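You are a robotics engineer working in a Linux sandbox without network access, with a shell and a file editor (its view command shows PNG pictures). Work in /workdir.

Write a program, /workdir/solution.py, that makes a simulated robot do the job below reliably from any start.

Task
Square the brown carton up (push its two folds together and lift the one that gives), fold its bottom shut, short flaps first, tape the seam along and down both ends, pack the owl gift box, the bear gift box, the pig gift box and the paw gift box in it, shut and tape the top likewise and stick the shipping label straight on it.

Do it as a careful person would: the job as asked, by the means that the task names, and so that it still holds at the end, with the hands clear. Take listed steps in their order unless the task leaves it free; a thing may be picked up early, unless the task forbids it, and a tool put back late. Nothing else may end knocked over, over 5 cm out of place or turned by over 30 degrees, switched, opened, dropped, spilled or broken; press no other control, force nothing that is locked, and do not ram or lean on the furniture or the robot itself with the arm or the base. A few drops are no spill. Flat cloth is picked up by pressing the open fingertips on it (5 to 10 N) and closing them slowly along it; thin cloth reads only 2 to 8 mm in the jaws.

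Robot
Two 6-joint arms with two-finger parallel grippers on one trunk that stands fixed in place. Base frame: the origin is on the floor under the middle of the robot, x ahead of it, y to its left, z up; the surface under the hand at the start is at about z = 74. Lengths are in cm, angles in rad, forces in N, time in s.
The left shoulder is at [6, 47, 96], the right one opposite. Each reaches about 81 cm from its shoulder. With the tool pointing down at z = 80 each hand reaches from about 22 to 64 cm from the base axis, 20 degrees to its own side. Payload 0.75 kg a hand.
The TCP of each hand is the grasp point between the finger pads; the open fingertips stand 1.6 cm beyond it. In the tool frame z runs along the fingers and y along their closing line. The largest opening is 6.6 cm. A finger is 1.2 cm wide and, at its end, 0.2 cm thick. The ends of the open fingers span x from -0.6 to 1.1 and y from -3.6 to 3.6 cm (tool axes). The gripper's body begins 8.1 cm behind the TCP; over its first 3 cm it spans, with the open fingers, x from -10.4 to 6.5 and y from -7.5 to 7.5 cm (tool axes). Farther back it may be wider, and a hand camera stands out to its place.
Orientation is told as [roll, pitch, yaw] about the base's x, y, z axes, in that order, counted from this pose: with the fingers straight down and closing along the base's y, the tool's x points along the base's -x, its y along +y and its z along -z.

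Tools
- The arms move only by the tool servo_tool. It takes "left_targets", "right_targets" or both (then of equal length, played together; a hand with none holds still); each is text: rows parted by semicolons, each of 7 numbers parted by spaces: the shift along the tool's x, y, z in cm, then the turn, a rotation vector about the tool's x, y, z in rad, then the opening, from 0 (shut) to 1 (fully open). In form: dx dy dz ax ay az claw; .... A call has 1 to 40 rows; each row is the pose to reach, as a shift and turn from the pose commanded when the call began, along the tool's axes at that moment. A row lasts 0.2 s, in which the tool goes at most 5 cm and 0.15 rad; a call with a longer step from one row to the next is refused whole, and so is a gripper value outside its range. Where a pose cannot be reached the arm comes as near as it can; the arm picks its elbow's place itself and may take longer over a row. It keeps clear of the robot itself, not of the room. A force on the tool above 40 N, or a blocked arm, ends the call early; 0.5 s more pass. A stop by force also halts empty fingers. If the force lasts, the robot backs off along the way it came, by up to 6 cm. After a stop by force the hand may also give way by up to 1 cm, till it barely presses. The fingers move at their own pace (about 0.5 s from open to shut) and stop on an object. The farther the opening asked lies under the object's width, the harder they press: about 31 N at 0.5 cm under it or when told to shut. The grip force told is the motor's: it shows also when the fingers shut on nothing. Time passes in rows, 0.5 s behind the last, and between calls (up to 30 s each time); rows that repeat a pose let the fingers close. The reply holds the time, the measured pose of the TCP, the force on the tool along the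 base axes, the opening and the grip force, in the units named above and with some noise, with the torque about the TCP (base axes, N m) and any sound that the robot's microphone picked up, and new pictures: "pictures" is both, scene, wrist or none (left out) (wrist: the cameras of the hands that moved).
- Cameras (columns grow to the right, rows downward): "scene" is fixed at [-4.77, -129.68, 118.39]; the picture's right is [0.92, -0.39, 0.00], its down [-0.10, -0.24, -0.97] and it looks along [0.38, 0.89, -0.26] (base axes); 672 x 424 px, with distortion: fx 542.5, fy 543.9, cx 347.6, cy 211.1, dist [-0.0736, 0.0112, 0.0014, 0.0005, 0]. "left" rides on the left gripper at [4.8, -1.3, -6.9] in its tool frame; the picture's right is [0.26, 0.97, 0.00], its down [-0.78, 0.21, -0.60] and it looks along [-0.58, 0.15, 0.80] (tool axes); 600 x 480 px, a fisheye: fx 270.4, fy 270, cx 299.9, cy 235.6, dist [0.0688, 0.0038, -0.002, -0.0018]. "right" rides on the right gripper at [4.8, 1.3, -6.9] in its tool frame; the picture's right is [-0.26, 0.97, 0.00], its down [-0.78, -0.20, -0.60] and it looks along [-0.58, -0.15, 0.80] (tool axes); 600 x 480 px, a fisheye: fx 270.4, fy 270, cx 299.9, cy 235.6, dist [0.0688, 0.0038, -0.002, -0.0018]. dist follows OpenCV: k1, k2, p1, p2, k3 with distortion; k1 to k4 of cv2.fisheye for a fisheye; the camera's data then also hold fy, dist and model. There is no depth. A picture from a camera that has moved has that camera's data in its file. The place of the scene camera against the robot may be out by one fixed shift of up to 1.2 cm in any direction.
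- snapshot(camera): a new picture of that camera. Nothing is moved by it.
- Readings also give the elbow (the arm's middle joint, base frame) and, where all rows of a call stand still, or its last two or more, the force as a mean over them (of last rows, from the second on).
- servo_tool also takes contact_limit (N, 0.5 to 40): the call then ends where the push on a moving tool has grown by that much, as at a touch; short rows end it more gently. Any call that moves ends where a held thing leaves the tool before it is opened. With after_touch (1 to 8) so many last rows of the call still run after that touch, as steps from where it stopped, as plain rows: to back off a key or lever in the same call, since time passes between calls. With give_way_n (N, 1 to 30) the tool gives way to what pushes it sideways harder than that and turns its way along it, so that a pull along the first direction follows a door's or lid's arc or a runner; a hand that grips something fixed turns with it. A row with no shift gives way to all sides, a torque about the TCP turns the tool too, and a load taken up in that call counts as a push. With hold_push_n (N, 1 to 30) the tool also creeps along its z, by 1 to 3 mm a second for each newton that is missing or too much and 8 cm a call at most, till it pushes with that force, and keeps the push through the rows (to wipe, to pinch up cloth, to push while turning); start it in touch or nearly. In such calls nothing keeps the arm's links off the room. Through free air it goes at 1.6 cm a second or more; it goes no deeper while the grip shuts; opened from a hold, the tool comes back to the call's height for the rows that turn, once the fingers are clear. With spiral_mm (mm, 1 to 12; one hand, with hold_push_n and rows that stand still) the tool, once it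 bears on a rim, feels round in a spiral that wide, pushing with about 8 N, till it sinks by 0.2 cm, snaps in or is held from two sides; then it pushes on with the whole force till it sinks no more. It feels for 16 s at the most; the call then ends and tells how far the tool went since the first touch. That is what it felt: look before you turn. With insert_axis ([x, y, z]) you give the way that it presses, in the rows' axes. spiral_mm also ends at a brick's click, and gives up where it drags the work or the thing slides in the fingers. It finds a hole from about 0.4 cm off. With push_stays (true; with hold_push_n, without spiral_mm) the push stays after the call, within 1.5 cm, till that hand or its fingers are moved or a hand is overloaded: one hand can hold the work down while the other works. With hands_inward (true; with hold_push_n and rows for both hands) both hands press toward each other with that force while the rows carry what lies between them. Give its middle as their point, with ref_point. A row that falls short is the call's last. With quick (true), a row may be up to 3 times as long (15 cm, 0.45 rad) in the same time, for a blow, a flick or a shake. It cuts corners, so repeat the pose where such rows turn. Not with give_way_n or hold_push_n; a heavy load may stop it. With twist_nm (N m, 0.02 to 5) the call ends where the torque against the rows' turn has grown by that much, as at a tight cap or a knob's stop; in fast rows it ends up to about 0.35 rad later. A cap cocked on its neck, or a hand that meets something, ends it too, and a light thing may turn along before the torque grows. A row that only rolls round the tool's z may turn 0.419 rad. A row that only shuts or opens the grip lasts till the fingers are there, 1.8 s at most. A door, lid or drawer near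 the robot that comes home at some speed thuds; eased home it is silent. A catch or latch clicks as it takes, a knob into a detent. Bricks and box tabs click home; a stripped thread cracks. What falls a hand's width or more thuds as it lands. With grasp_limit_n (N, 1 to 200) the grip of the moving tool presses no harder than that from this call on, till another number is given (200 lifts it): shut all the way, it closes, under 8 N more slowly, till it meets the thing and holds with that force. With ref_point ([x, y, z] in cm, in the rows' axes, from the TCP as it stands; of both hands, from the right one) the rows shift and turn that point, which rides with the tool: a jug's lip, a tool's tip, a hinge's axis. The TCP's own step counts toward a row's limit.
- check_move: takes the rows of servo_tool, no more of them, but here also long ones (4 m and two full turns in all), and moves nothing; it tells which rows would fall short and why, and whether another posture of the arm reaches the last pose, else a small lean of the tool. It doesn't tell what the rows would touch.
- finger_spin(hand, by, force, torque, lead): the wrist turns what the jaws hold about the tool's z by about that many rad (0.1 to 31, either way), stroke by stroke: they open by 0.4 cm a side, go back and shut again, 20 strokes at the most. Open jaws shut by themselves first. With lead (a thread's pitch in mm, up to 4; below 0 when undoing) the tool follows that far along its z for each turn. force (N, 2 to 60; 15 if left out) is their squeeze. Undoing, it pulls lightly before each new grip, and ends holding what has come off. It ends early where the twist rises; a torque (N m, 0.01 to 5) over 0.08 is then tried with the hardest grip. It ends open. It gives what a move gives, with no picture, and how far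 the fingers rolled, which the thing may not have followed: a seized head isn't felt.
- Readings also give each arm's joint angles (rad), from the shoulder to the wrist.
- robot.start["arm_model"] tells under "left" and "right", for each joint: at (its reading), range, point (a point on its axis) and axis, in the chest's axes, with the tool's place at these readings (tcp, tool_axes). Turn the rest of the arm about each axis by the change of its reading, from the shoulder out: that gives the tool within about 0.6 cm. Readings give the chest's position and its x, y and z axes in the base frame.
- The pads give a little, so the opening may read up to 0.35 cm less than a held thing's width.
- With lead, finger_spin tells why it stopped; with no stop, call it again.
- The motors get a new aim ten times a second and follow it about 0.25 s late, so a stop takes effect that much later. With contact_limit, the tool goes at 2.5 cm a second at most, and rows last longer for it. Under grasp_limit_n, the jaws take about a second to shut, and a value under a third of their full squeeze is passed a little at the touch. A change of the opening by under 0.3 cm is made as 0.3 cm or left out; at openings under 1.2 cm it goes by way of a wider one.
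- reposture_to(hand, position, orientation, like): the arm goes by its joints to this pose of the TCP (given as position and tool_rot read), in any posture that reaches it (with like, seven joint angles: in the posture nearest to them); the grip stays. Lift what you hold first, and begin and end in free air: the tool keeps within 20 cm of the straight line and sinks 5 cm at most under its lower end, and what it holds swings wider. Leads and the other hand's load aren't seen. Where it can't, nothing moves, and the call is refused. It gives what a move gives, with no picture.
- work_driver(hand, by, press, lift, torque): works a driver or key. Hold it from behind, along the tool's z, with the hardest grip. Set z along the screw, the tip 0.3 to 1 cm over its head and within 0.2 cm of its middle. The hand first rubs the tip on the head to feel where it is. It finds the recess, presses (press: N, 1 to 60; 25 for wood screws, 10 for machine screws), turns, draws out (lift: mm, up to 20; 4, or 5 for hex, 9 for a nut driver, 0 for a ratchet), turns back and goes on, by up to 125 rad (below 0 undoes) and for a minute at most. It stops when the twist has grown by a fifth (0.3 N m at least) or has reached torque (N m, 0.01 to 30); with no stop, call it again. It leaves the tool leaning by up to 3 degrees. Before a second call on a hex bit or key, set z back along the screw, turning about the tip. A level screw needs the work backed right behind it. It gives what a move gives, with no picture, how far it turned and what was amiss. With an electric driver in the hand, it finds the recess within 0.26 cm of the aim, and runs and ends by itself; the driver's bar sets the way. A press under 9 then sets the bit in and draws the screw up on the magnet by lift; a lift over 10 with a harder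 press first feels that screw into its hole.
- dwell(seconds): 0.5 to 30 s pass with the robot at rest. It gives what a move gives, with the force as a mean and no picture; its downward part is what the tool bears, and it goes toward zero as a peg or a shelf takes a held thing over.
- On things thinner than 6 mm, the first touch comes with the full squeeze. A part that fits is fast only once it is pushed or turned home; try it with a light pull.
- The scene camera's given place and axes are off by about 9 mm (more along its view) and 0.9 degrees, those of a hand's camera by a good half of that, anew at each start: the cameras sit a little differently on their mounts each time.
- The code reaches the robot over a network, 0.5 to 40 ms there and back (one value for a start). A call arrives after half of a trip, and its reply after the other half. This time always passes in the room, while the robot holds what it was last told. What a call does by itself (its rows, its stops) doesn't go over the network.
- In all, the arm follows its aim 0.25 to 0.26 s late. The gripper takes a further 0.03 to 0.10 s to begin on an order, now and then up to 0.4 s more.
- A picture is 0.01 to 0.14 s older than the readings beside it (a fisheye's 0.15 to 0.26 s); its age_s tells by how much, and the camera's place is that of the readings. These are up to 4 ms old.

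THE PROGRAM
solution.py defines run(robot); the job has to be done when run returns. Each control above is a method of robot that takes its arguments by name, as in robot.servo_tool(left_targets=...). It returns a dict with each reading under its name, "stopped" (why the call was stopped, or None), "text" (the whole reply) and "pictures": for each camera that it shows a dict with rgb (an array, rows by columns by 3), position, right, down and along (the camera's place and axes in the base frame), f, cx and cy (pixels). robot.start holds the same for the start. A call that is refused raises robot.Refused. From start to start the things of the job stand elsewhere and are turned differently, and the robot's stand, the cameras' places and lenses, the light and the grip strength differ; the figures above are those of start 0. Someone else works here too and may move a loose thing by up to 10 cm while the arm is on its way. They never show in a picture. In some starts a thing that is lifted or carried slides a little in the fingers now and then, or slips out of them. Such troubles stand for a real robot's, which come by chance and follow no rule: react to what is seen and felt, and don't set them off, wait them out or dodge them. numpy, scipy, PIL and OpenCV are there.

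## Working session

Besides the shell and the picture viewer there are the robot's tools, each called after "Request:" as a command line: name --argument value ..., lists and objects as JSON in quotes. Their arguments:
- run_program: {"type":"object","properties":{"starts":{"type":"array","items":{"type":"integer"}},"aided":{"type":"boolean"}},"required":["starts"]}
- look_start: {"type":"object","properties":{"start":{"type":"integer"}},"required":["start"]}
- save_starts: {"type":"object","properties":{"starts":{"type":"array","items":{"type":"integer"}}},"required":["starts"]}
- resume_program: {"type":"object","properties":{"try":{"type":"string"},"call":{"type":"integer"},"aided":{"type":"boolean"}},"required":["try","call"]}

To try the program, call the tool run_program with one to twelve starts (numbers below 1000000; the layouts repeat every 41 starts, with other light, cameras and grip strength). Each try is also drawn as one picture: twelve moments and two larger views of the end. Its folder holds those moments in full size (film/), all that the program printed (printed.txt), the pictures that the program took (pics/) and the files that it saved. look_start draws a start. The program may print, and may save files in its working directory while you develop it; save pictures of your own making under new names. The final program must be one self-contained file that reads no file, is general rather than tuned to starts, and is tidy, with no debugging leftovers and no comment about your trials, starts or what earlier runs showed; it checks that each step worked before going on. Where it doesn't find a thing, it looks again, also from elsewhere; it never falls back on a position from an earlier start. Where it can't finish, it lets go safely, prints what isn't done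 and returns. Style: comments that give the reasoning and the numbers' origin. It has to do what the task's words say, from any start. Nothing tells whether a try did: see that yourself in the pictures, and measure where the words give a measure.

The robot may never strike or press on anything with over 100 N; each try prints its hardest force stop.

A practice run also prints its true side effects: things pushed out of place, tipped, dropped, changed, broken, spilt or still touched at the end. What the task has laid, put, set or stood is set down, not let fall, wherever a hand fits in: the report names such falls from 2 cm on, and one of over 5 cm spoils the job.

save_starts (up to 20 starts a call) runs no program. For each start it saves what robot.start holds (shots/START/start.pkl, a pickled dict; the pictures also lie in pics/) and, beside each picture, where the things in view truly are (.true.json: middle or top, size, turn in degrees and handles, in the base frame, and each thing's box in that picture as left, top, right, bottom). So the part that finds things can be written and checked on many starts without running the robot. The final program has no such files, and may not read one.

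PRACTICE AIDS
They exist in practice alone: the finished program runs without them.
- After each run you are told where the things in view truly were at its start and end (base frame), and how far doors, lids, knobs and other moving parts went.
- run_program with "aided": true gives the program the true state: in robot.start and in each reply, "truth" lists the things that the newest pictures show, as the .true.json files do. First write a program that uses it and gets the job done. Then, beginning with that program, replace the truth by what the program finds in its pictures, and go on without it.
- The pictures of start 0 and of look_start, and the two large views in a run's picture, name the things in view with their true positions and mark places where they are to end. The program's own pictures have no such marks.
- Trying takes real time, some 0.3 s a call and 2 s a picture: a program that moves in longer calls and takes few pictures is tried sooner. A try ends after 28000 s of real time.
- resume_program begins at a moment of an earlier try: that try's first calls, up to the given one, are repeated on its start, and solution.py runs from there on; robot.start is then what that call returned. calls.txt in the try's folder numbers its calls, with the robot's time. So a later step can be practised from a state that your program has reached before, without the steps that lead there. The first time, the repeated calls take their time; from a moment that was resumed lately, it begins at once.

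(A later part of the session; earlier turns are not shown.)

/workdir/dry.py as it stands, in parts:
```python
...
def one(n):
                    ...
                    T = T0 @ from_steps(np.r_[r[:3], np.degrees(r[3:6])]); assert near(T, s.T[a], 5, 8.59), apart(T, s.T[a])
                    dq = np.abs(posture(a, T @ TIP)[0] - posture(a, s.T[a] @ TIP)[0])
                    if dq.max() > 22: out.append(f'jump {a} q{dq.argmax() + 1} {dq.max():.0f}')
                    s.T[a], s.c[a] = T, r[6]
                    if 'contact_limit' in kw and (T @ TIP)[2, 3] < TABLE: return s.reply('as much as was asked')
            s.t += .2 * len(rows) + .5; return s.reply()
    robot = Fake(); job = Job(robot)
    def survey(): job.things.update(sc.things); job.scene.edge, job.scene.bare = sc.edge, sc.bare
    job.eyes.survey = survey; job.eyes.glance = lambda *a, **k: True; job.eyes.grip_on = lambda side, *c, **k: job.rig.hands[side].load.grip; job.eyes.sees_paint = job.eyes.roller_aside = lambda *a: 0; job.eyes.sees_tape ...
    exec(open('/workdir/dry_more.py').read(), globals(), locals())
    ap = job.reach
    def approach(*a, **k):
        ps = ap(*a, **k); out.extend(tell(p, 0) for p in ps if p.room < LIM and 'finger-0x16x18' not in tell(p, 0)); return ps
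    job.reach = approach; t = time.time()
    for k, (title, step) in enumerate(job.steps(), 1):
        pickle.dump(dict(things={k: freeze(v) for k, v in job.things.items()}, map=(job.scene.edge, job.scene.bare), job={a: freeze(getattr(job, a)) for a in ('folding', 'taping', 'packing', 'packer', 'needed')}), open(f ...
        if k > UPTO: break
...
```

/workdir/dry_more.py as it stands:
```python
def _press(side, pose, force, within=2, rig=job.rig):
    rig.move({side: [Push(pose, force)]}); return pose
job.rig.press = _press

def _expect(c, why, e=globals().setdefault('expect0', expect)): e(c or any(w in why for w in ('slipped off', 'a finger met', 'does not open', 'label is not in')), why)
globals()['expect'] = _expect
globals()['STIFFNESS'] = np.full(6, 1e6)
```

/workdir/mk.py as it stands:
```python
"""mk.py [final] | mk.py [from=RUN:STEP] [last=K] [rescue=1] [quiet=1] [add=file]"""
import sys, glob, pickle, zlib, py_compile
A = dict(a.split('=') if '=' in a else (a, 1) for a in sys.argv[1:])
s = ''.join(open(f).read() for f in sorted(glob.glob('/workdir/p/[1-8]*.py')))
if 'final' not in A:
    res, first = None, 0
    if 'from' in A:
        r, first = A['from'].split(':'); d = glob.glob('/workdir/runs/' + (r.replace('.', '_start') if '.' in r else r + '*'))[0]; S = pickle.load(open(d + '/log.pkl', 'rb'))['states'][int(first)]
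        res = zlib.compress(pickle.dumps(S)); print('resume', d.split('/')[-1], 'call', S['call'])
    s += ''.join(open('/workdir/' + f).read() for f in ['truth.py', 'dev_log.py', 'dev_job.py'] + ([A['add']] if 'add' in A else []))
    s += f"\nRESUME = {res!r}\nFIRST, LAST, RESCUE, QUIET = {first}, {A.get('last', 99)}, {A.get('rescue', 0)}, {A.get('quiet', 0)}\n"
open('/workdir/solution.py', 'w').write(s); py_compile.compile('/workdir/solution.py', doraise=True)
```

```bash
cd /workdir && sed -n 205,250p p/60_eyes.py; sed -n 425,530p p/80_job.py
```

```text
        pads, guess = hand.now @ inv(PAD), Guess(0.6, thing.but(pose=hand.now @ inv(hand.load.grip)))
        for swivel in (0, -12, 12, -24, 24, -36, 36):
            if guess.merit < 0.85:
                held = thing.but(pose=pads @ ry(swivel) @ PAD @ inv(hand.load.grip))
                guess = best_of(guess, self.tried(views, name, held, IN_HAND, pads))
        hand.hold(thing, inv(guess.thing.pose) @ hand.now)
        return hand.load.grip

    def roller_off(self, gun, aside=0.0):
        """How far the roller is from where it is thought to be, along the carton's axes; `aside` is
        what is known of that. The left camera has both before it while that hand holds the flaps."""
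        self.rig.wait(0.5)
        view, axes = self.view(LEFT), self.scene.things['carton'].pose[:3, :3]
        guns = [Gun(at(*axes @ (0, aside + y, 0)) @ gun.pose) for y in (0, -1.5, 1.5)]
        seen = best_of(Guess(0.45, guns[0]),  # end on, it shows few edges
                       *(self.tried([view], 'gun', one, ROLLING, one.pose @ at(*Gun.ROLLER)) for one in guns)).thing
        return np.clip(place((seen.pose - gun.pose) @ at(*Gun.ROLLER)) @ axes, -2.5, 2.5)

    def sees_paint(self, name, side):
        """Whether a thing's colour is still where it was."""
        self.rig.wait(0.5)
        view, thing = self.view(side), self.scene.things[name]
        return shown(view, self.mask(view, name), thing, thing.pose) > 0.55

    def sees_tape(self, side, end):
        """The taped share of the way from 3 cm down that end well onto the seam. Tape makes the blue
        0.4 to 0.6 weaker than it is 5.5 cm to either side, except farther off, where it glares."""
        pose = self.scene.things['carton'].pose
        self.rig.rest(OTHER[side])
        self.aim(side, place(pose @ at(8 * end)), 24, 45, yaw(pose) + 90 + 90 * end)
        self.glance('carton', side, 'scene')
        line = vec(*((LENGTH + BOARD, 0, z) for z in (-3, -1.5)), *((x, 0, 0) for x in (10, 8, 6)))
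        points = line * (end, 1, 1) + np.outer((-1, 1, -5.5, 5.5), Y)[:, None]
        view = self.view(side)
        pixels = view.project(apply(self.scene.things['carton'].pose, points))
        blue, clear = view.sample(view.colour[..., 1], pixels), view.sample(view.clear, pixels).min(0) > 0.9
        return np.mean((blue[:2].mean(0) < blue[2:].mean(0) - 0.15) | ~clear)

    def survey(self):
        """Finds the things, and calibrates the robot by seeing them from many postures."""
        shapes = {'carton': Flat(at(z=TABLE)), 'gun': Gun(at(z=TABLE + Gun.HEIGHT)),
                  'feeder': Feeder(at(z=TABLE + Feeder.HEIGHT)),
                  **{name: Gift(at(z=TABLE + size[2] / 2), size) for name, size in GIFT_SIZES.items()}}
        self.views = [self.view(camera) for camera in (LEFT, RIGHT, 'scene')]
        looks = map(self.look_down, lattice((40, 52, 30), (36, 18, -2, -26, -55), [TABLE]))
        first = self.views[:2] + list(itertools.islice(looks, 5))
        spot = self.carton.put_at(self.taping)
        close = near(self.carton.pose, spot.pose, within, 3.3 * within)
        return self.carton if close or least_room(taping_plans(self.scene, self.carton)) > 0 else spot

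    def tape(self):
        rig = self.rig
        if self.carton.flaps[list(LONG)].min() < 30:
            self.fold_long()
        self.drag(self.taping_spot, HOLD_DOWN)
        self.take_gun()
        holds = plan_hold(self.scene, self.carton)
        rig.travel(LEFT, holds[0].path[0], 1.0)
        expect(self.eyes.glance('carton', LEFT, 'scene'), 'the carton is not seen')
        expect(self.taping_spot(3) is self.carton, 'the carton has been moved')
        holds = plan_hold(self.scene, self.carton)
        rig.move({LEFT: holds[0].path[:1]})
        rig.press(LEFT, holds[0].path[1], HOLD_DOWN, 1.2)
        self.carton, self.unsure = self.carton.with_flaps(range(4), 90), LONG
        self.eyes.glance('carton', LEFT, 'scene')
        frame = self.carton.pose @ at(0, (0, -0.8, 0.7, -1.5)[self.complaints.count('not stuck') % 4])

        def way(keys):
            return within_reach(frame @ gun_at(*keys.T[:3]), rig.right.load.grip)

        def roll(keys, speed=3, higher=0.0):
            """The left hand pushes back, so that the carton doesn't slide."""
            along = np.outer(keys[:, 3], frame[:3, 0])
            rig.move({LEFT: [Push(rig.left.aim, HOLD_DOWN - 0.6 * force) for force in along],
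                      RIGHT: list(map(Push, at(z=higher) @ way(keys), along + keys[:, 4:] * Z))}, speed)

        self.see_load(RIGHT, 'scene')
        rig.travel(RIGHT, way(TAPE_START)[0])
        grip = self.see_load(RIGHT, 'scene')
        # Tape sticks only within 1.5 cm of the seam, and the wrist's play can put the roller further off.
        _, aside, high = self.eyes.roller_off(Gun(rig.right.now @ inv(grip)))
        frame, width = frame @ at(0, -aside), rig.right.width
        higher = max(-high - 0.3, 0) + 0.7 * (self.complaints.count('onto the top') % 3)
        roll(TAPE_START, 4, higher + self.droop)
        roll(TAPE_UP[:2], 1, higher + self.droop)  # slowly, until the tape has taken hold
        self.droop = np.interp(rig.right.width - width, (0.04, 0.13), (0, 1.4))  # weak jaws are pried apart
        roll(TAPE_UP[2:-2], 3, higher + self.droop + 0.3)
        roll(TAPE_UP[-2:-1])
        expect(rig.right.miss[2] > -1.3, 'the roller has not got onto the top')
        frame = frame @ at(0, aside - self.eyes.roller_off(Gun(rig.right.now @ inv(grip)), aside)[1])  # it swivels
        roll(TAPE_UP[-1:])
        rig.move({LEFT: [rig.left.aim, at(z=5) @ rig.left.aim]})
        rig.left.claw = 0
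        rig.move({LEFT: holds[1].path[:1]})
        rig.press(LEFT, holds[1].path[1], HOLD_DOWN)
        roll(TAPE_ON)
        rig.heard = ''
        for key in TAPE_CUT:
            if 'snap' not in rig.heard:
                roll(key[None], 4)
        roll(TAPE_OFF, 8)
        rig.glide({LEFT: [rig.left.aim, holds[1].path[0]]})
        rig.rest(LEFT)
        self.unsure = ()
        self.attempt('put the gun back', self.return_gun)
        stuck = (self.eyes.sees_tape(RIGHT, -1) + self.eyes.sees_tape(LEFT, 1)) / 2
        self.unsure = () if stuck > 0.6 else LONG
        expect(stuck == 1, 'the tape has not stuck all along')

    # ---- Turning over and packing

    def turn_over(self):
        """A long flap that the carton stands on locks the short ones if it leans in by only 2
        degrees. So the left hand sways the carton on them while the right finger creeps in."""
        def plans(carton):
            return plan_steady(self.scene, carton), plan_turn_over(self.scene, carton, self.packing)

        rig = self.rig
        if self.carton.floored:  # it slipped out on the way
            return self.stand_up()
        if least_room(plans(self.carton)) < -1:
            self.drag(self.taping_spot)
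        left, right = self.approach('carton', plans, 0, 0.45)
        along, across = self.carton.pose[:3, :2].T
        pinned = rig.press(LEFT, left.path[1], -12 * Z)
        rig.glide({RIGHT: right.path[1:2]})
        rig.move({LEFT: [Push(at(*y * across) @ pinned, -12 * Z) for y in (0, *(-0.6, 0.6) * 6, 0)],
                  RIGHT: [*blend(*right.path[1:3], np.linspace(0.15, 0.7, 13)), Push(right.path[2], 5 * along)]}, 1.3)
        self.pinch(RIGHT)
        rig.move({RIGHT: right.path[2:3], LEFT: [pinned, left.path[0]]})
        rig.rest(LEFT)
        rig.move({RIGHT: right.path[3:-2]})
        self.release(RIGHT, 0.45, self.packing.with_flaps(SHORT + LONG, 0))
        # The inner finger is wedged between two flaps by now, and would take the carton along.
        self.slide(LEFT, self.packing, leaving={RIGHT: right.path[-2:]})

    def open_top(self):
        self.lead_to(self.packing)
        for pair in (LONG, SHORT):
            self.splay(pair, SPLAYED[pair[0]])

    def pack(self, name):
        rig, side, hand = self.rig, self.packer, self.rig.hands[self.packer]
        self.lead_to(self.packing, 3)
        self.take_gift(name, side, self.carton)
        for _ in range(2):
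            rig.travel(side, plan_pack(self.scene, self.carton, name, side, hand.load.grip).path[0])
            self.see_load(side)
            # The box hides much of the carton, so this look only tells whether that was moved.
            before = self.carton
            if self.eyes.glance('carton', side, 'scene') and near(before.pose, self.carton.pose, 1.2, 5):
                self.carton = before
```

```bash
cd /workdir && export OMP_NUM_THREADS=1 OPENBLAS_NUM_THREADS=1 && sed -i 's/job.eyes.sees_paint = job.eyes.roller_aside = lambda \*a: 0;/job.eyes.sees_paint = lambda *a: 0; job.eyes.roller_off = lambda *a: (0,0,0);/' dry.py && (timeout 500 python3 dry.py "[38]" 0.0 & timeout 500 python3 dry.py "[5]" 0.0; wait) ; python3 mk.py final && cp solution.py final_163.py && wc solution.py && python3 -m pyflakes solution.py; grep -n "droop" solution.py; tail -20 solution.py
```

```text
38lF cpu107: 
5lF cpu156: 
  2825  18335 144813 solution.py
2015:    """The hand in the label's frame. The label takes the fingers' slope, and droops 13 degrees."""
2194:        self.droop = 0.0  # how much lower the gun's roller hangs under its push
2633:        roll(TAPE_START, 4, higher + self.droop)
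2634:        roll(TAPE_UP[:2], 1, higher + self.droop)  # slowly, until the tape has taken hold
2635:        self.droop = np.interp(rig.right.width - width, (0.04, 0.13), (0, 1.4))  # weak jaws are pried apart
2636:        roll(TAPE_UP[2:-2], 3, higher + self.droop + 0.3)
                step()
                return True
            except self.troubles as trouble:
                print(f'Could not {title}: {trouble}')
                self.complaints += str(trouble)
            with suppress(*self.troubles):
                self.let_go()
            if self.held:
                break
        return False


def run(robot):
    job = Job(robot)
    steps = job.steps()
    while steps and job.attempt(*steps[0]):
        del steps[0]
    if not job.held:
        job.attempt('take the hands away', partial(job.rig.rest, *SIDES))
    print('Not done: ' + '; '.join(title for title, _ in steps) if steps else 'Done.')
python3.13: No module named pyflakes
```

```bash
cd /workdir && grep -n "'F'" dry.py
```

```text
(no output)
```

Request:
run_program --starts '[249,250,251,252,253,254,255,256]'

```text
start 249: the program ran to its end; ended at 1534 s after 702 calls; force stops 0; side effects: none; picture: runs/163_start249/film.png
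truly, at the start (base frame, cm): brown carton middle [40.9, -13.5, 74.2], turned -101.0 degrees; owl gift box middle [32.9, 21.6, 76.1], turned -75.0 degrees; brown carton inside top [36.6, -12.7, 82.3], turned -101.0 degrees; bear gift box middle [44.7, 23.4, 75.6], turned -155.0 degrees; pig gift box middle [41.6, 9.2, 75.7], turned 67.0 degrees; paw gift box middle [30.1, 8.1, 75.4], turned -163.0 degrees; shipping label middle [60.6, 5.4, 81.5], turned -90.0 degrees; brown carton left wall middle [41.5, -10.6, 74.8], turned to 2.0 degrees (shut 90.0, open 0.0); brown carton front bottom flap middle [32.0, -11.8, 74.2], turned to 0.0 degrees (shut 90.0, open 0.0); brown carton left bottom flap middle [32.9, -8.9, 74.8], turned to 0.0 degrees (shut 90.0, open 0.0); brown carton back wall middle [37.9, -29.2, 75.1], turned to 178.0 degrees (shut 90.0, open 0.0); brown carton back bottom flap middle [29.0, -27.5, 75.1], turned to 0.0 degrees (shut 90.0, open 0.0); brown carton left top flap middle [50.1, -12.2, 74.8], turned to 0.0 degrees (shut 90.0, open 0.0); brown carton front top flap middle [49.9, -15.2, 74.2], turned to 0.0 degrees (shut 90.0, open 0.0); brown carton right wall middle [37.4, -32.2, 74.5], turned to 2.0 degrees (shut 90.0, open 0.0); brown carton back top flap middle [46.9, -30.9, 75.1], turned to 0.0 degrees (shut 90.0, open 0.0)
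truly, at the end (base frame, cm): brown carton middle [30.4, -20.5, 79.2], turned 135.0 degrees; shipping label middle [38.8, -11.9, 84.5], turned -135.0 degrees; brown carton front top flap middle [33.3, -17.6, 84.3], turned to 90.5 degrees (shut 90.0, open 0.0); brown carton left top flap middle [41.1, -19.6, 83.5], turned to 95.6 degrees (shut 90.0, open 0.0); brown carton left wall middle [44.0, -22.4, 79.2], turned to 88.8 degrees (shut 90.0, open 0.0); brown carton back top flap middle [38.9, -11.5, 84.3], turned to 90.6 degrees (shut 90.0, open 0.0); picket fence middle [39.5, 52.5, 75.9], turned -90.0 degrees; brown carton right top flap middle [31.1, -9.5, 83.4], turned to 97.0 degrees (shut 90.0, open 0.0); picket fence middle [47.0, 51.0, 75.9], turned -90.0 degrees; red tape gun middle [51.0, -50.2, 76.9], turned 35.0 degrees; brown carton right wall middle [28.2, -6.7, 79.2], turned to 88.8 degrees (shut 90.0, open 0.0); brown carton back wall middle [41.8, -8.7, 79.2], turned to 91.2 degrees (shut 90.0, open 0.0)
truly, parts that move: brown carton left wall turns from 90 (shut) to 0 (open) degrees: 2 at the start, 2 to 135 on the way, 88.8 at the end; brown carton front bottom flap turns from 90 (shut) to 0 (open) degrees: 0 at the start, -41.9 to 90.5 on the way, 90 at the end; brown carton left bottom flap turns from 90 (shut) to 0 (open) degrees: 0 at the start, 0 to 151.9 on the way, 89.7 at the end; brown carton back wall turns from 90 (shut) to 0 (open) degrees: 178 at the start, 45 to 178 on the way, 91.2 at the end; brown carton back bottom flap turns from 90 (shut) to 0 (open) degrees: 0 at the start, -32.7 to 90.5 on the way, 90.1 at the end; brown carton left top flap turns from 90 (shut) to 0 (open) degrees: 0 at the start, -42.6 to 156.8 on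 the way, 95.6 at the end; brown carton front top flap turns from 90 (shut) to 0 (open) degrees: 0 at the start, -79 to 90.6 on the way, 90.5 at the end; brown carton right wall turns from 90 (shut) to 0 (open) degrees: 2 at the start, 2 to 135 on the way, 88.8 at the end
Done.

start 250: the program ran to its end; ended at 1655 s after 769 calls; force stops 0; side effects: none; picture: runs/163_start250/film.png
truly, at the start (base frame, cm): brown carton middle [44.0, -28.0, 74.2], turned -84.0 degrees; owl gift box middle [35.2, 3.2, 76.1], turned 95.0 degrees; brown carton inside top [39.5, -28.5, 82.3], turned -84.0 degrees; bear gift box middle [30.4, 14.3, 75.6], turned 10.0 degrees; pig gift box middle [45.0, -1.7, 75.7], turned 117.0 degrees; paw gift box middle [43.5, 10.8, 75.4], turned -100.0 degrees; shipping label middle [56.4, -0.1, 81.5], turned -119.0 degrees; brown carton back bottom flap middle [36.5, -44.9, 75.1], turned to 0.0 degrees (shut 90.0, open 0.0); brown carton back wall middle [45.6, -43.9, 75.1], turned to 178.0 degrees (shut 90.0, open 0.0); brown carton right bottom flap middle [37.2, -47.8, 74.5], turned to -0.0 degrees (shut 90.0, open 0.0); brown carton right wall middle [45.9, -47.0, 74.5], turned to 2.0 degrees (shut 90.0, open 0.0); brown carton front bottom flap middle [34.9, -29.0, 74.2], turned to 0.0 degrees (shut 90.0, open 0.0); brown carton back top flap middle [54.7, -43.0, 75.1], turned to 0.0 degrees (shut 90.0, open 0.0); brown carton left bottom flap middle [35.0, -25.9, 74.8], turned to 0.0 degrees (shut 90.0, open 0.0); brown carton left wall middle [43.7, -25.0, 74.8], turned to 2.0 degrees (shut 90.0, open 0.0); brown carton right top flap middle [54.6, -46.0, 74.5], turned to -0.0 degrees (shut 90.0, open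 0.0)
truly, at the end (base frame, cm): brown carton middle [31.1, -19.6, 79.2], turned 135.0 degrees; shipping label middle [39.2, -10.8, 84.5], turned -135.0 degrees; brown carton front top flap middle [34.0, -16.7, 84.3], turned to 90.3 degrees (shut 90.0, open 0.0); little owl middle [31.5, 41.0, 75.9], turned -90.0 degrees; brown carton left top flap middle [41.7, -18.8, 83.6], turned to 94.5 degrees (shut 90.0, open 0.0); picket fence middle [39.5, 42.5, 75.9], turned -90.0 degrees; brown carton left wall middle [44.7, -21.5, 79.2], turned to 88.3 degrees (shut 90.0, open 0.0); picket fence middle [47.0, 41.0, 75.9], turned -90.0 degrees; brown carton back top flap middle [39.5, -10.6, 84.3], turned to 90.6 degrees (shut 90.0, open 0.0); brown carton right top flap middle [31.7, -8.5, 83.3], turned to 99.1 degrees (shut 90.0, open 0.0); cottage roof middle [51.0, 55.5, 78.3], turned -90.0 degrees; brown carton right wall middle [28.8, -5.8, 79.2], turned to 88.3 degrees (shut 90.0, open 0.0); brown carton back wall middle [42.4, -7.7, 79.2], turned to 91.7 degrees (shut 90.0, open 0.0); red tape gun middle [46.6, -64.2, 76.9], turned -12.0 degrees
truly, parts that move: brown carton back bottom flap turns from 90 (shut) to 0 (open) degrees: 0 at the start, -32.9 to 90.4 on the way, 90.1 at the end; brown carton back wall turns from 90 (shut) to 0 (open) degrees: 178 at the start, 45 to 178 on the way, 91.7 at the end; brown carton right bottom flap turns from 90 (shut) to 0 (open) degrees: -0 at the start, -0 to 152.5 on the way, 89.8 at the end; brown carton right wall turns from 90 (shut) to 0 (open) degrees: 2 at the start, 2 to 135 on the way, 88.3 at the end; brown carton front bottom flap turns from 90 (shut) to 0 (open) degrees: 0 at the start, -40.3 to 90.5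 on the way, 90 at the end; brown carton back top flap turns from 90 (shut) to 0 (open) degrees: 0 at the start, -77.9 to 90.6 on the way, 90.6 at the end; brown carton left bottom flap turns from 90 (shut) to 0 (open) degrees: 0 at the start, 0 to 151.7 on the way, 89.7 at the end; brown carton left wall turns from 90 (shut) to 0 (open) degrees: 2 at the start, 2 to 135 on the way, 88.3 at the end
Could not square the carton up: the fingertips slipped over the fold
Done.

start 251: the program ran to its end; ended at 1604 s after 756 calls; force stops 0; side effects: none; picture: runs/163_start251/film.png
truly, at the start (base frame, cm): owl gift box middle [47.6, 19.4, 76.1], turned -109.0 degrees; brown carton inside top [45.5, -11.5, 82.3], turned -124.0 degrees; bear gift box middle [35.5, 23.8, 75.6], turned 82.0 degrees; pig gift box middle [39.8, 8.0, 75.7], turned 44.0 degrees; paw gift box middle [29.6, 0.4, 75.4], turned 175.0 degrees; shipping label middle [57.2, 7.9, 81.5], turned -96.0 degrees; brown carton back bottom flap middle [32.7, -22.2, 75.1], turned to 0.0 degrees (shut 90.0, open 0.0); brown carton back wall middle [40.3, -27.3, 75.1], turned to 178.0 degrees (shut 90.0, open 0.0); brown carton right bottom flap middle [31.4, -24.9, 74.5], turned to -0.0 degrees (shut 90.0, open 0.0); brown carton right wall middle [38.6, -29.8, 74.5], turned to 2.0 degrees (shut 90.0, open 0.0); brown carton front bottom flap middle [41.6, -8.9, 74.2], turned to 0.0 degrees (shut 90.0, open 0.0); brown carton left bottom flap middle [43.6, -6.6, 74.8], turned to 0.0 degrees (shut 90.0, open 0.0); brown carton left wall middle [50.9, -11.5, 74.8], turned to 2.0 degrees (shut 90.0, open 0.0); brown carton back top flap middle [47.9, -32.4, 75.1], turned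 to 0.0 degrees (shut 90.0, open 0.0); brown carton right top flap middle [45.9, -34.7, 74.5], turned to -0.0 degrees (shut 90.0, open 0.0); brown carton front top flap middle [56.8, -19.1, 74.2], turned to 0.0 degrees (shut 90.0, open 0.0)
truly, at the end (base frame, cm): brown carton middle [30.7, -19.8, 79.2], turned 136.0 degrees; shipping label middle [38.8, -11.3, 84.5], turned -135.0 degrees; brown carton front top flap middle [33.5, -16.9, 84.3], turned to 90.6 degrees (shut 90.0, open 0.0); brown carton left top flap middle [41.4, -18.9, 83.5], turned to 96.2 degrees (shut 90.0, open 0.0); little owl middle [31.5, 51.0, 75.9], turned -90.0 degrees; brown carton left wall middle [44.3, -21.7, 79.2], turned to 88.9 degrees (shut 90.0, open 0.0); picket fence middle [39.5, 52.5, 75.9], turned -90.0 degrees; brown carton back top flap middle [39.1, -10.8, 84.3], turned to 90.6 degrees (shut 90.0, open 0.0); red tape gun middle [44.3, -53.6, 76.9], turned 22.0 degrees; brown carton right top flap middle [31.2, -8.8, 83.5], turned to 96.5 degrees (shut 90.0, open 0.0); picket fence middle [47.0, 51.0, 75.9], turned -90.0 degrees; brown carton right wall middle [28.3, -6.1, 79.2], turned to 88.9 degrees (shut 90.0, open 0.0); brown carton back wall middle [41.9, -7.9, 79.2], turned to 91.1 degrees (shut 90.0, open 0.0)
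truly, parts that move: brown carton back bottom flap turns from 90 (shut) to 0 (open) degrees: 0 at the start, -35.4 to 90.5 on the way, 90.2 at the end; brown carton back wall turns from 90 (shut) to 0 (open) degrees: 178 at the start, 45 to 178 on the way, 91.1 at the end; brown carton right bottom flap turns from 90 (shut) to 0 (open) degrees: -0 at the start, -1.5 to 151.7 on the way, 89.8 at the end; brown carton right wall turns from 90 (shut) to 0 (open) degrees: 2 at the start, 2 to 135 on the way, 88.9 at the end; brown carton front bottom flap turns from 90 (shut) to 0 (open) degrees: 0 at the start, -41.3 to 90.5 on the way, 90.1 at the end; brown carton left bottom flap turns from 90 (shut) to 0 (open) degrees: 0 at the start, 0 to 151.7 on the way, 89.7 at the end; brown carton left wall turns from 90 (shut) to 0 (open) degrees: 2 at the start, 2 to 135 on the way, 88.9 at the end; brown carton back top flap turns from 90 (shut) to 0 (open) degrees: 0 at the start, -76.6 to 90.6 on the way, 90.6 at the end
Could not make room: the paw box is not under the hand
Done.

start 252: the program ran to its end; ended at 1526 s after 698 calls; force stops 0; side effects: none; picture: runs/163_start252/film.png
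truly, at the start (base frame, cm): brown carton middle [45.6, -7.8, 74.2], turned -72.0 degrees; owl gift box middle [44.1, 33.7, 76.1], turned 160.0 degrees; brown carton inside top [41.3, -9.2, 82.3], turned -72.0 degrees; bear gift box middle [37.2, 18.2, 75.6], turned -119.0 degrees; pig gift box middle [52.2, 16.1, 75.7], turned 73.0 degrees; paw gift box middle [45.3, 23.8, 75.4], turned 89.0 degrees; shipping label middle [56.4, 29.9, 81.5], turned -111.0 degrees; brown carton left bottom flap middle [36.3, -7.7, 74.8], turned to 0.0 degrees (shut 90.0, open 0.0); brown carton front bottom flap middle [36.9, -10.6, 74.2], turned to 0.0 degrees (shut 90.0, open 0.0); label feeder middle [58.9, 28.9, 77.7], turned -111.0 degrees; brown carton left wall middle [44.6, -4.9, 74.8], turned to 2.0 degrees (shut 90.0, open 0.0); brown carton left top flap middle [52.9, -2.1, 74.8], turned to 0.0 degrees (shut 90.0, open 0.0); brown carton back bottom flap middle [41.9, -25.8, 75.1], turned to 0.0 degrees (shut 90.0, open 0.0); brown carton right bottom flap middle [43.2, -28.5, 74.5], turned to -0.0 degrees (shut 90.0, open 0.0); brown carton front top flap middle [54.2, -4.9, 74.2], turned to 0.0 degrees (shut 90.0, open 0.0); brown carton back wall middle [50.6, -22.9, 75.1], turned to 178.0 degrees (shut 90.0, open 0.0)
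truly, at the end (base frame, cm): brown carton middle [32.2, -20.1, 79.2], turned 134.0 degrees; shipping label middle [35.2, -17.0, 84.5], turned -137.0 degrees; brown carton front top flap middle [35.1, -17.3, 84.3], turned to 90.5 degrees (shut 90.0, open 0.0); brown carton left top flap middle [42.9, -19.4, 83.6], turned to 94.6 degrees (shut 90.0, open 0.0); brown carton left wall middle [45.8, -22.2, 79.2], turned to 88.6 degrees (shut 90.0, open 0.0); brown carton back top flap middle [40.7, -11.2, 84.3], turned to 90.5 degrees (shut 90.0, open 0.0); brown carton right top flap middle [33.0, -9.1, 83.5], turned to 96.3 degrees (shut 90.0, open 0.0); little owl middle [36.5, 61.0, 75.9], turned -90.0 degrees; label feeder middle [58.9, 28.9, 77.7], turned -111.0 degrees; brown carton right wall middle [30.1, -6.3, 79.2], turned to 88.6 degrees (shut 90.0, open 0.0); picket fence middle [44.5, 62.5, 75.9], turned -90.0 degrees; red tape gun middle [58.9, -43.0, 76.9], turned 31.0 degrees
truly, parts that move: brown carton left bottom flap turns from 90 (shut) to 0 (open) degrees: 0 at the start, 0 to 152.4 on the way, 89.7 at the end; brown carton front bottom flap turns from 90 (shut) to 0 (open) degrees: 0 at the start, -42.4 to 90.4 on the way, 90.1 at the end; brown carton left wall turns from 90 (shut) to 0 (open) degrees: 2 at the start, 2 to 135 on the way, 88.6 at the end; brown carton left top flap turns from 90 (shut) to 0 (open) degrees: 0 at the start, -42.9 to 155.2 on the way, 94.6 at the end; brown carton back bottom flap turns from 90 (shut) to 0 (open) degrees: 0 at the start, -33.5 to 90.4 on the way, 90.1 at the end; brown carton right bottom flap turns from 90 (shut) to 0 (open) degrees: -0 at the start, -0 to 151.9 on the way, 89.8 at the end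; brown carton front top flap turns from 90 (shut) to 0 (open) degrees: 0 at the start, -69.8 to 90.5 on the way, 90.5 at the end; brown carton back wall turns from 90 (shut) to 0 (open) degrees: 178 at the start, 45 to 178 on the way, 91.4 at the end
Done.

start 253: the program ran to its end; ended at 1592 s after 740 calls; force stops 0; side effects: none; picture: runs/163_start253/film.png
truly, at the start (base frame, cm): brown carton middle [41.5, -18.0, 74.2], turned -90.0 degrees; owl gift box middle [45.4, 19.7, 76.1], turned 169.0 degrees; brown carton inside top [37.0, -18.0, 82.3], turned -90.0 degrees; bear gift box middle [30.8, 16.7, 75.6], turned 104.0 degrees; pig gift box middle [44.1, -1.3, 75.7], turned 10.0 degrees; paw gift box middle [41.7, 8.1, 75.4], turned -12.0 degrees; shipping label middle [53.5, 6.5, 81.5], turned -90.0 degrees; brown carton left bottom flap middle [32.8, -15.0, 74.8], turned to 0.0 degrees (shut 90.0, open 0.0); label feeder middle [56.1, 6.5, 77.7], turned -90.0 degrees; brown carton front bottom flap middle [32.4, -18.0, 74.2], turned to 0.0 degrees (shut 90.0, open 0.0); brown carton left wall middle [41.5, -15.0, 74.8], turned to 2.0 degrees (shut 90.0, open 0.0); brown carton left top flap middle [50.2, -15.0, 74.8], turned to 0.0 degrees (shut 90.0, open 0.0); brown carton back bottom flap middle [32.4, -34.0, 75.1], turned to 0.0 degrees (shut 90.0, open 0.0); brown carton front top flap middle [50.6, -18.0, 74.2], turned to 0.0 degrees (shut 90.0, open 0.0); brown carton back wall middle [41.5, -34.0, 75.1], turned to 178.0 degrees (shut 90.0, open 0.0); brown carton right bottom flap middle [32.7, -37.0, 74.5], turned to -0.0 degrees (shut 90.0, open 0.0)
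truly, at the end (base frame, cm): brown carton middle [29.5, -20.0, 79.2], turned 135.0 degrees; shipping label middle [37.8, -11.7, 84.5], turned -135.0 degrees; brown carton front top flap middle [32.4, -17.2, 84.3], turned to 90.5 degrees (shut 90.0, open 0.0); little owl middle [31.5, 46.0, 75.9], turned -90.0 degrees; brown carton left top flap middle [40.3, -19.3, 83.5], turned to 95.6 degrees (shut 90.0, open 0.0); picket fence middle [39.5, 47.5, 75.9], turned -90.0 degrees; brown carton left wall middle [43.1, -22.2, 79.2], turned to 89.3 degrees (shut 90.0, open 0.0); brown carton back top flap middle [38.1, -11.3, 84.3], turned to 90.7 degrees (shut 90.0, open 0.0); picket fence middle [47.0, 46.0, 75.9], turned -90.0 degrees; brown carton right top flap middle [30.3, -9.1, 83.4], turned to 97.6 degrees (shut 90.0, open 0.0); red tape gun middle [45.4, -60.8, 76.9], turned 13.0 degrees; cottage roof middle [51.0, 60.5, 78.3], turned -90.0 degrees; brown carton back wall middle [41.0, -8.4, 79.2], turned to 90.7 degrees (shut 90.0, open 0.0); brown carton right wall middle [27.4, -6.3, 79.2], turned to 89.3 degrees (shut 90.0, open 0.0)
truly, parts that move: brown carton left bottom flap turns from 90 (shut) to 0 (open) degrees: 0 at the start, 0 to 152.4 on the way, 89.7 at the end; brown carton front bottom flap turns from 90 (shut) to 0 (open) degrees: 0 at the start, -42.3 to 90.5 on the way, 90 at the end; brown carton left wall turns from 90 (shut) to 0 (open) degrees: 2 at the start, 2 to 135 on the way, 89.3 at the end; brown carton left top flap turns from 90 (shut) to 0 (open) degrees: 0 at the start, -41.3 to 156.7 on the way, 95.6 at the end; brown carton back bottom flap turns from 90 (shut) to 0 (open) degrees: 0 at the start, -35.3 to 90.5 on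 the way, 90.1 at the end; brown carton front top flap turns from 90 (shut) to 0 (open) degrees: 0 at the start, -79.2 to 90.6 on the way, 90.5 at the end; brown carton back wall turns from 90 (shut) to 0 (open) degrees: 178 at the start, 45 to 178 on the way, 90.7 at the end; brown carton right bottom flap turns from 90 (shut) to 0 (open) degrees: -0 at the start, -0 to 152.2 on the way, 89.9 at the end
Could not put the gun back: stopped in row 6 (right hand): the held thing left the tool; the commanded pose is now the measured one
Done.

start 254: the program ran to its end; ended at 1736 s after 776 calls; force stops 0; side effects: none; picture: runs/163_start254/film.png
truly, at the start (base frame, cm): brown carton middle [44.3, -10.8, 74.2], turned -95.0 degrees; owl gift box middle [41.6, 24.2, 76.1], turned 133.0 degrees; brown carton inside top [39.9, -10.4, 82.3], turned -95.0 degrees; bear gift box middle [30.2, 13.1, 75.6], turned 39.0 degrees; pig gift box middle [41.3, 10.2, 75.7], turned -43.0 degrees; paw gift box middle [26.9, 3.4, 75.4], turned 172.0 degrees; shipping label middle [54.5, 17.5, 81.5], turned -101.0 degrees; brown carton back bottom flap middle [33.9, -25.9, 75.1], turned to 0.0 degrees (shut 90.0, open 0.0); brown carton back wall middle [43.0, -26.7, 75.1], turned to 178.0 degrees (shut 90.0, open 0.0); brown carton front bottom flap middle [35.2, -10.0, 74.2], turned to 0.0 degrees (shut 90.0, open 0.0); brown carton left bottom flap middle [35.9, -7.0, 74.8], turned to 0.0 degrees (shut 90.0, open 0.0); brown carton right bottom flap middle [34.0, -29.0, 74.5], turned to -0.0 degrees (shut 90.0, open 0.0); brown carton left wall middle [44.6, -7.8, 74.8], turned to 2.0 degrees (shut 90.0, open 0.0); brown carton right wall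 middle [42.7, -29.7, 74.5], turned to 2.0 degrees (shut 90.0, open 0.0); brown carton back top flap middle [52.1, -27.5, 75.1], turned to 0.0 degrees (shut 90.0, open 0.0); brown carton front top flap middle [53.4, -11.5, 74.2], turned to 0.0 degrees (shut 90.0, open 0.0)
truly, at the end (base frame, cm): brown carton middle [31.2, -19.3, 79.2], turned 135.0 degrees; shipping label middle [39.3, -11.0, 84.5], turned -135.0 degrees; brown carton front top flap middle [34.1, -16.5, 84.3], turned to 90.4 degrees (shut 90.0, open 0.0); brown carton left top flap middle [41.8, -18.5, 83.5], turned to 95.8 degrees (shut 90.0, open 0.0); little owl middle [31.5, 51.0, 75.9], turned -90.0 degrees; brown carton left wall middle [44.8, -21.3, 79.2], turned to 88.2 degrees (shut 90.0, open 0.0); picket fence middle [39.5, 52.5, 75.9], turned -90.0 degrees; brown carton back top flap middle [39.6, -10.3, 84.3], turned to 90.5 degrees (shut 90.0, open 0.0); picket fence middle [47.0, 51.0, 75.9], turned -90.0 degrees; brown carton right top flap middle [31.9, -8.3, 83.4], turned to 97.1 degrees (shut 90.0, open 0.0); red tape gun middle [44.6, -56.2, 76.9], turned 2.0 degrees; brown carton right wall middle [29.0, -5.5, 79.2], turned to 88.2 degrees (shut 90.0, open 0.0); cottage roof middle [51.0, 65.5, 78.3], turned -90.0 degrees
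truly, parts that move: brown carton back bottom flap turns from 90 (shut) to 0 (open) degrees: 0 at the start, -35.3 to 90.4 on the way, 90 at the end; brown carton back wall turns from 90 (shut) to 0 (open) degrees: 178 at the start, 45 to 178 on the way, 91.8 at the end; brown carton front bottom flap turns from 90 (shut) to 0 (open) degrees: 0 at the start, -39.9 to 90.4 on the way, 90 at the end; brown carton left bottom flap turns from 90 (shut) to 0 (open) degrees: 0 at the start, 0 to 152 on the way, 89.7 at the end; brown carton right bottom flap turns from 90 (shut) to 0 (open) degrees: -0 at the start, -0 to 152.1 on the way, 89.7 at the end; brown carton left wall turns from 90 (shut) to 0 (open) degrees: 2 at the start, 2 to 135 on the way, 88.2 at the end; brown carton right wall turns from 90 (shut) to 0 (open) degrees: 2 at the start, 2 to 135 on the way, 88.2 at the end; brown carton back top flap turns from 90 (shut) to 0 (open) degrees: 0 at the start, -80.1 to 90.6 on the way, 90.5 at the end
Could not find the things and lay the work out: not found: feeder
Done.

start 255: the program ran to its end; ended at 1702 s after 748 calls; force stops 0; side effects: none; picture: runs/163_start255/film.png
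truly, at the start (base frame, cm): brown carton middle [50.0, -22.9, 74.2], turned -98.0 degrees; owl gift box middle [31.7, -5.3, 76.1], turned -3.0 degrees; brown carton inside top [45.6, -22.3, 82.3], turned -98.0 degrees; bear gift box middle [29.0, 9.8, 75.6], turned -96.0 degrees; pig gift box middle [43.8, -4.8, 75.7], turned -158.0 degrees; paw gift box middle [45.1, 11.2, 75.4], turned 50.0 degrees; shipping label middle [55.0, 1.4, 81.5], turned -97.0 degrees; brown carton front bottom flap middle [40.9, -21.7, 74.2], turned to 0.0 degrees (shut 90.0, open 0.0); brown carton left bottom flap middle [41.7, -18.7, 74.8], turned to 0.0 degrees (shut 90.0, open 0.0); brown carton back bottom flap middle [38.8, -37.5, 75.1], turned to 0.0 degrees (shut 90.0, open 0.0); label feeder middle [57.6, 1.1, 77.7], turned -97.0 degrees; brown carton right bottom flap middle [38.8, -40.5, 74.5], turned to -0.0 degrees (shut 90.0, open 0.0); brown carton left wall middle [50.4, -19.9, 74.8], turned to 2.0 degrees (shut 90.0, open 0.0); brown carton back wall middle [47.9, -38.7, 75.1], turned to 178.0 degrees (shut 90.0, open 0.0); brown carton left top flap middle [59.1, -21.0, 74.8], turned to 0.0 degrees (shut 90.0, open 0.0); brown carton front top flap middle [59.0, -24.1, 74.2], turned to 0.0 degrees (shut 90.0, open 0.0)
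truly, at the end (base frame, cm): brown carton middle [30.7, -20.9, 79.2], turned 137.0 degrees; shipping label middle [38.2, -12.3, 84.5], turned -136.0 degrees; brown carton front top flap middle [33.5, -17.9, 84.3], turned to 90.4 degrees (shut 90.0, open 0.0); little owl middle [31.5, 41.0, 75.9], turned -90.0 degrees; brown carton left top flap middle [41.3, -19.7, 83.5], turned to 95.4 degrees (shut 90.0, open 0.0); picket fence middle [39.5, 42.5, 75.9], turned -90.0 degrees; brown carton left wall middle [44.4, -22.4, 79.2], turned to 88.5 degrees (shut 90.0, open 0.0); picket fence middle [47.0, 41.0, 75.9], turned -90.0 degrees; brown carton back top flap middle [38.8, -11.6, 84.3], turned to 90.5 degrees (shut 90.0, open 0.0); brown carton right top flap middle [31.0, -9.9, 83.5], turned to 96.2 degrees (shut 90.0, open 0.0); cottage roof middle [51.0, 55.5, 78.3], turned -90.0 degrees; brown carton right wall middle [27.9, -7.2, 79.2], turned to 88.5 degrees (shut 90.0, open 0.0); brown carton back wall middle [41.6, -8.6, 79.2], turned to 91.5 degrees (shut 90.0, open 0.0); brown carton back bottom flap middle [38.8, -11.6, 74.2], turned to 90.0 degrees (shut 90.0, open 0.0)
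truly, parts that move: brown carton front bottom flap turns from 90 (shut) to 0 (open) degrees: 0 at the start, -42.2 to 90.4 on the way, 90 at the end; brown carton left bottom flap turns from 90 (shut) to 0 (open) degrees: 0 at the start, 0 to 152.1 on the way, 89.7 at the end; brown carton back bottom flap turns from 90 (shut) to 0 (open) degrees: 0 at the start, -31.3 to 90.5 on the way, 90 at the end; brown carton right bottom flap turns from 90 (shut) to 0 (open) degrees: -0 at the start, -0 to 151.6 on the way, 89.8 at the end; brown carton left wall turns from 90 (shut) to 0 (open) degrees: 2 at the start, 2 to 135 on the way, 88.5 at the end; brown carton back wall turns from 90 (shut) to 0 (open) degrees: 178 at the start, 45 to 178 on the way, 91.5 at the end; brown carton left top flap turns from 90 (shut) to 0 (open) degrees: 0 at the start, -41.7 to 156.4 on the way, 95.4 at the end; brown carton front top flap turns from 90 (shut) to 0 (open) degrees: 0 at the start, -79.4 to 90.5 on the way, 90.4 at the end
Could not square the carton up: the fingertips slipped over the fold
Done.

start 256: the program ran to its end; ended at 1611 s after 751 calls; force stops 0; side effects: none; picture: runs/163_start256/film.png
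truly, at the start (base frame, cm): brown carton middle [41.5, -13.0, 74.2], turned -90.0 degrees; owl gift box middle [29.3, 5.0, 76.1], turned 2.0 degrees; brown carton inside top [37.0, -13.0, 82.3], turned -90.0 degrees; bear gift box middle [32.2, 15.9, 75.6], turned 68.0 degrees; pig gift box middle [30.9, 27.3, 75.7], turned 110.0 degrees; paw gift box middle [41.6, 4.5, 75.4], turned -83.0 degrees; shipping label middle [53.5, 11.5, 81.5], turned -90.0 degrees; brown carton left bottom flap middle [32.8, -10.0, 74.8], turned to 0.0 degrees (shut 90.0, open 0.0); brown carton front bottom flap middle [32.4, -13.0, 74.2], turned to 0.0 degrees (shut 90.0, open 0.0); brown carton left wall middle [41.5, -10.0, 74.8], turned to 2.0 degrees (shut 90.0, open 0.0); brown carton back bottom flap middle [32.4, -29.0, 75.1], turned to 0.0 degrees (shut 90.0, open 0.0); brown carton left top flap middle [50.2, -10.0, 74.8], turned to 0.0 degrees (shut 90.0, open 0.0); brown carton back wall middle [41.5, -29.0, 75.1], turned to 178.0 degrees (shut 90.0, open 0.0); brown carton front top flap middle [50.6, -13.0, 74.2], turned to 0.0 degrees (shut 90.0, open 0.0); brown carton right bottom flap middle [32.7, -32.0, 74.5], turned to -0.0 degrees (shut 90.0, open 0.0); brown carton right wall middle [41.5, -32.0, 74.5], turned to 2.0 degrees (shut 90.0, open 0.0)
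truly, at the end (base frame, cm): brown carton middle [31.5, -19.8, 79.2], turned 136.0 degrees; shipping label middle [39.8, -11.1, 84.4], turned -134.0 degrees; brown carton front top flap middle [34.4, -16.9, 84.3], turned to 90.6 degrees (shut 90.0, open 0.0); brown carton left top flap middle [42.3, -18.9, 83.4], turned to 96.8 degrees (shut 90.0, open 0.0); little owl middle [31.5, 51.0, 75.9], turned -90.0 degrees; picket fence middle [39.5, 52.5, 75.9], turned -90.0 degrees; brown carton left wall middle [45.2, -21.7, 79.2], turned to 89.5 degrees (shut 90.0, open 0.0); brown carton back top flap middle [40.0, -10.9, 84.3], turned to 90.8 degrees (shut 90.0, open 0.0); picket fence middle [47.0, 51.0, 75.9], turned -90.0 degrees; brown carton right top flap middle [32.1, -8.9, 83.3], turned to 98.8 degrees (shut 90.0, open 0.0); red tape gun middle [45.3, -56.6, 76.9], turned 12.0 degrees; brown carton right wall middle [29.2, -6.1, 79.2], turned to 89.5 degrees (shut 90.0, open 0.0); cottage roof middle [51.0, 65.5, 78.3], turned -90.0 degrees
truly, parts that move: brown carton left bottom flap turns from 90 (shut) to 0 (open) degrees: 0 at the start, 0 to 152.1 on the way, 89.8 at the end; brown carton front bottom flap turns from 90 (shut) to 0 (open) degrees: 0 at the start, -43.5 to 90.6 on the way, 90.1 at the end; brown carton left wall turns from 90 (shut) to 0 (open) degrees: 2 at the start, 2 to 135 on the way, 89.5 at the end; brown carton back bottom flap turns from 90 (shut) to 0 (open) degrees: 0 at the start, -34.1 to 90.6 on the way, 90.1 at the end; brown carton left top flap turns from 90 (shut) to 0 (open) degrees: 0 at the start, -46 to 157.3 on the way, 96.8 at the end; brown carton back wall turns from 90 (shut) to 0 (open) degrees: 178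 at the start, 45 to 178 on the way, 90.5 at the end; brown carton front top flap turns from 90 (shut) to 0 (open) degrees: 0 at the start, -79.7 to 90.7 on the way, 90.6 at the end; brown carton right bottom flap turns from 90 (shut) to 0 (open) degrees: -0 at the start, -0 to 151.6 on the way, 89.9 at the end
Could not put the gun back: stopped in row 15 (right hand): the held thing left the tool; the commanded pose is now the measured one
Could not pack the pig gift box: stopped in row 8 (left hand): the held thing left the tool; the commanded pose is now the measured one
Done.
```

```bash
cd /workdir && cat tmp/fin.py && python3 tmp/fin.py 163
```

```text
"""fin.py RUN: for each try, the four tape-check pictures (cropped) and the last one"""
exec(open('d2.py').read())
ims=[];names=[]
for d in sorted(glob.glob('runs/%s_*'%sys.argv[1])):
    if 'Done.' not in open(d+'/printed.txt').read(): continue
    fs=sorted(glob.glob(d+'/pics/*.png'),key=lambda f:int(os.path.basename(f).split('_')[0]))
    n=[int(os.path.basename(f).split('_')[0]) for f in fs]; c=[f[:-4].split('_')[-1] for f in fs]
    k=[i for i in range(2,len(fs)) if c[i]==c[i-2]!='scene' and c[i-1]=='scene' and n[i]-n[i-2]==2]
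    pick=[fs[i] for i in (k if len(k)<=4 else k[:2]+k[-2:])]+[[f for f in fs if f.endswith('right.png')][-1]]
    if len(k)!=4: print(d,len(k),'tape looks')
    for f in pick:
        im=np.array(Image.open(f).convert('RGB'))[::-1,::-1]; ims.append(im[170:470,120:450]); names.append(d.split('start')[-1])
sheet(ims,10,165,names)
```

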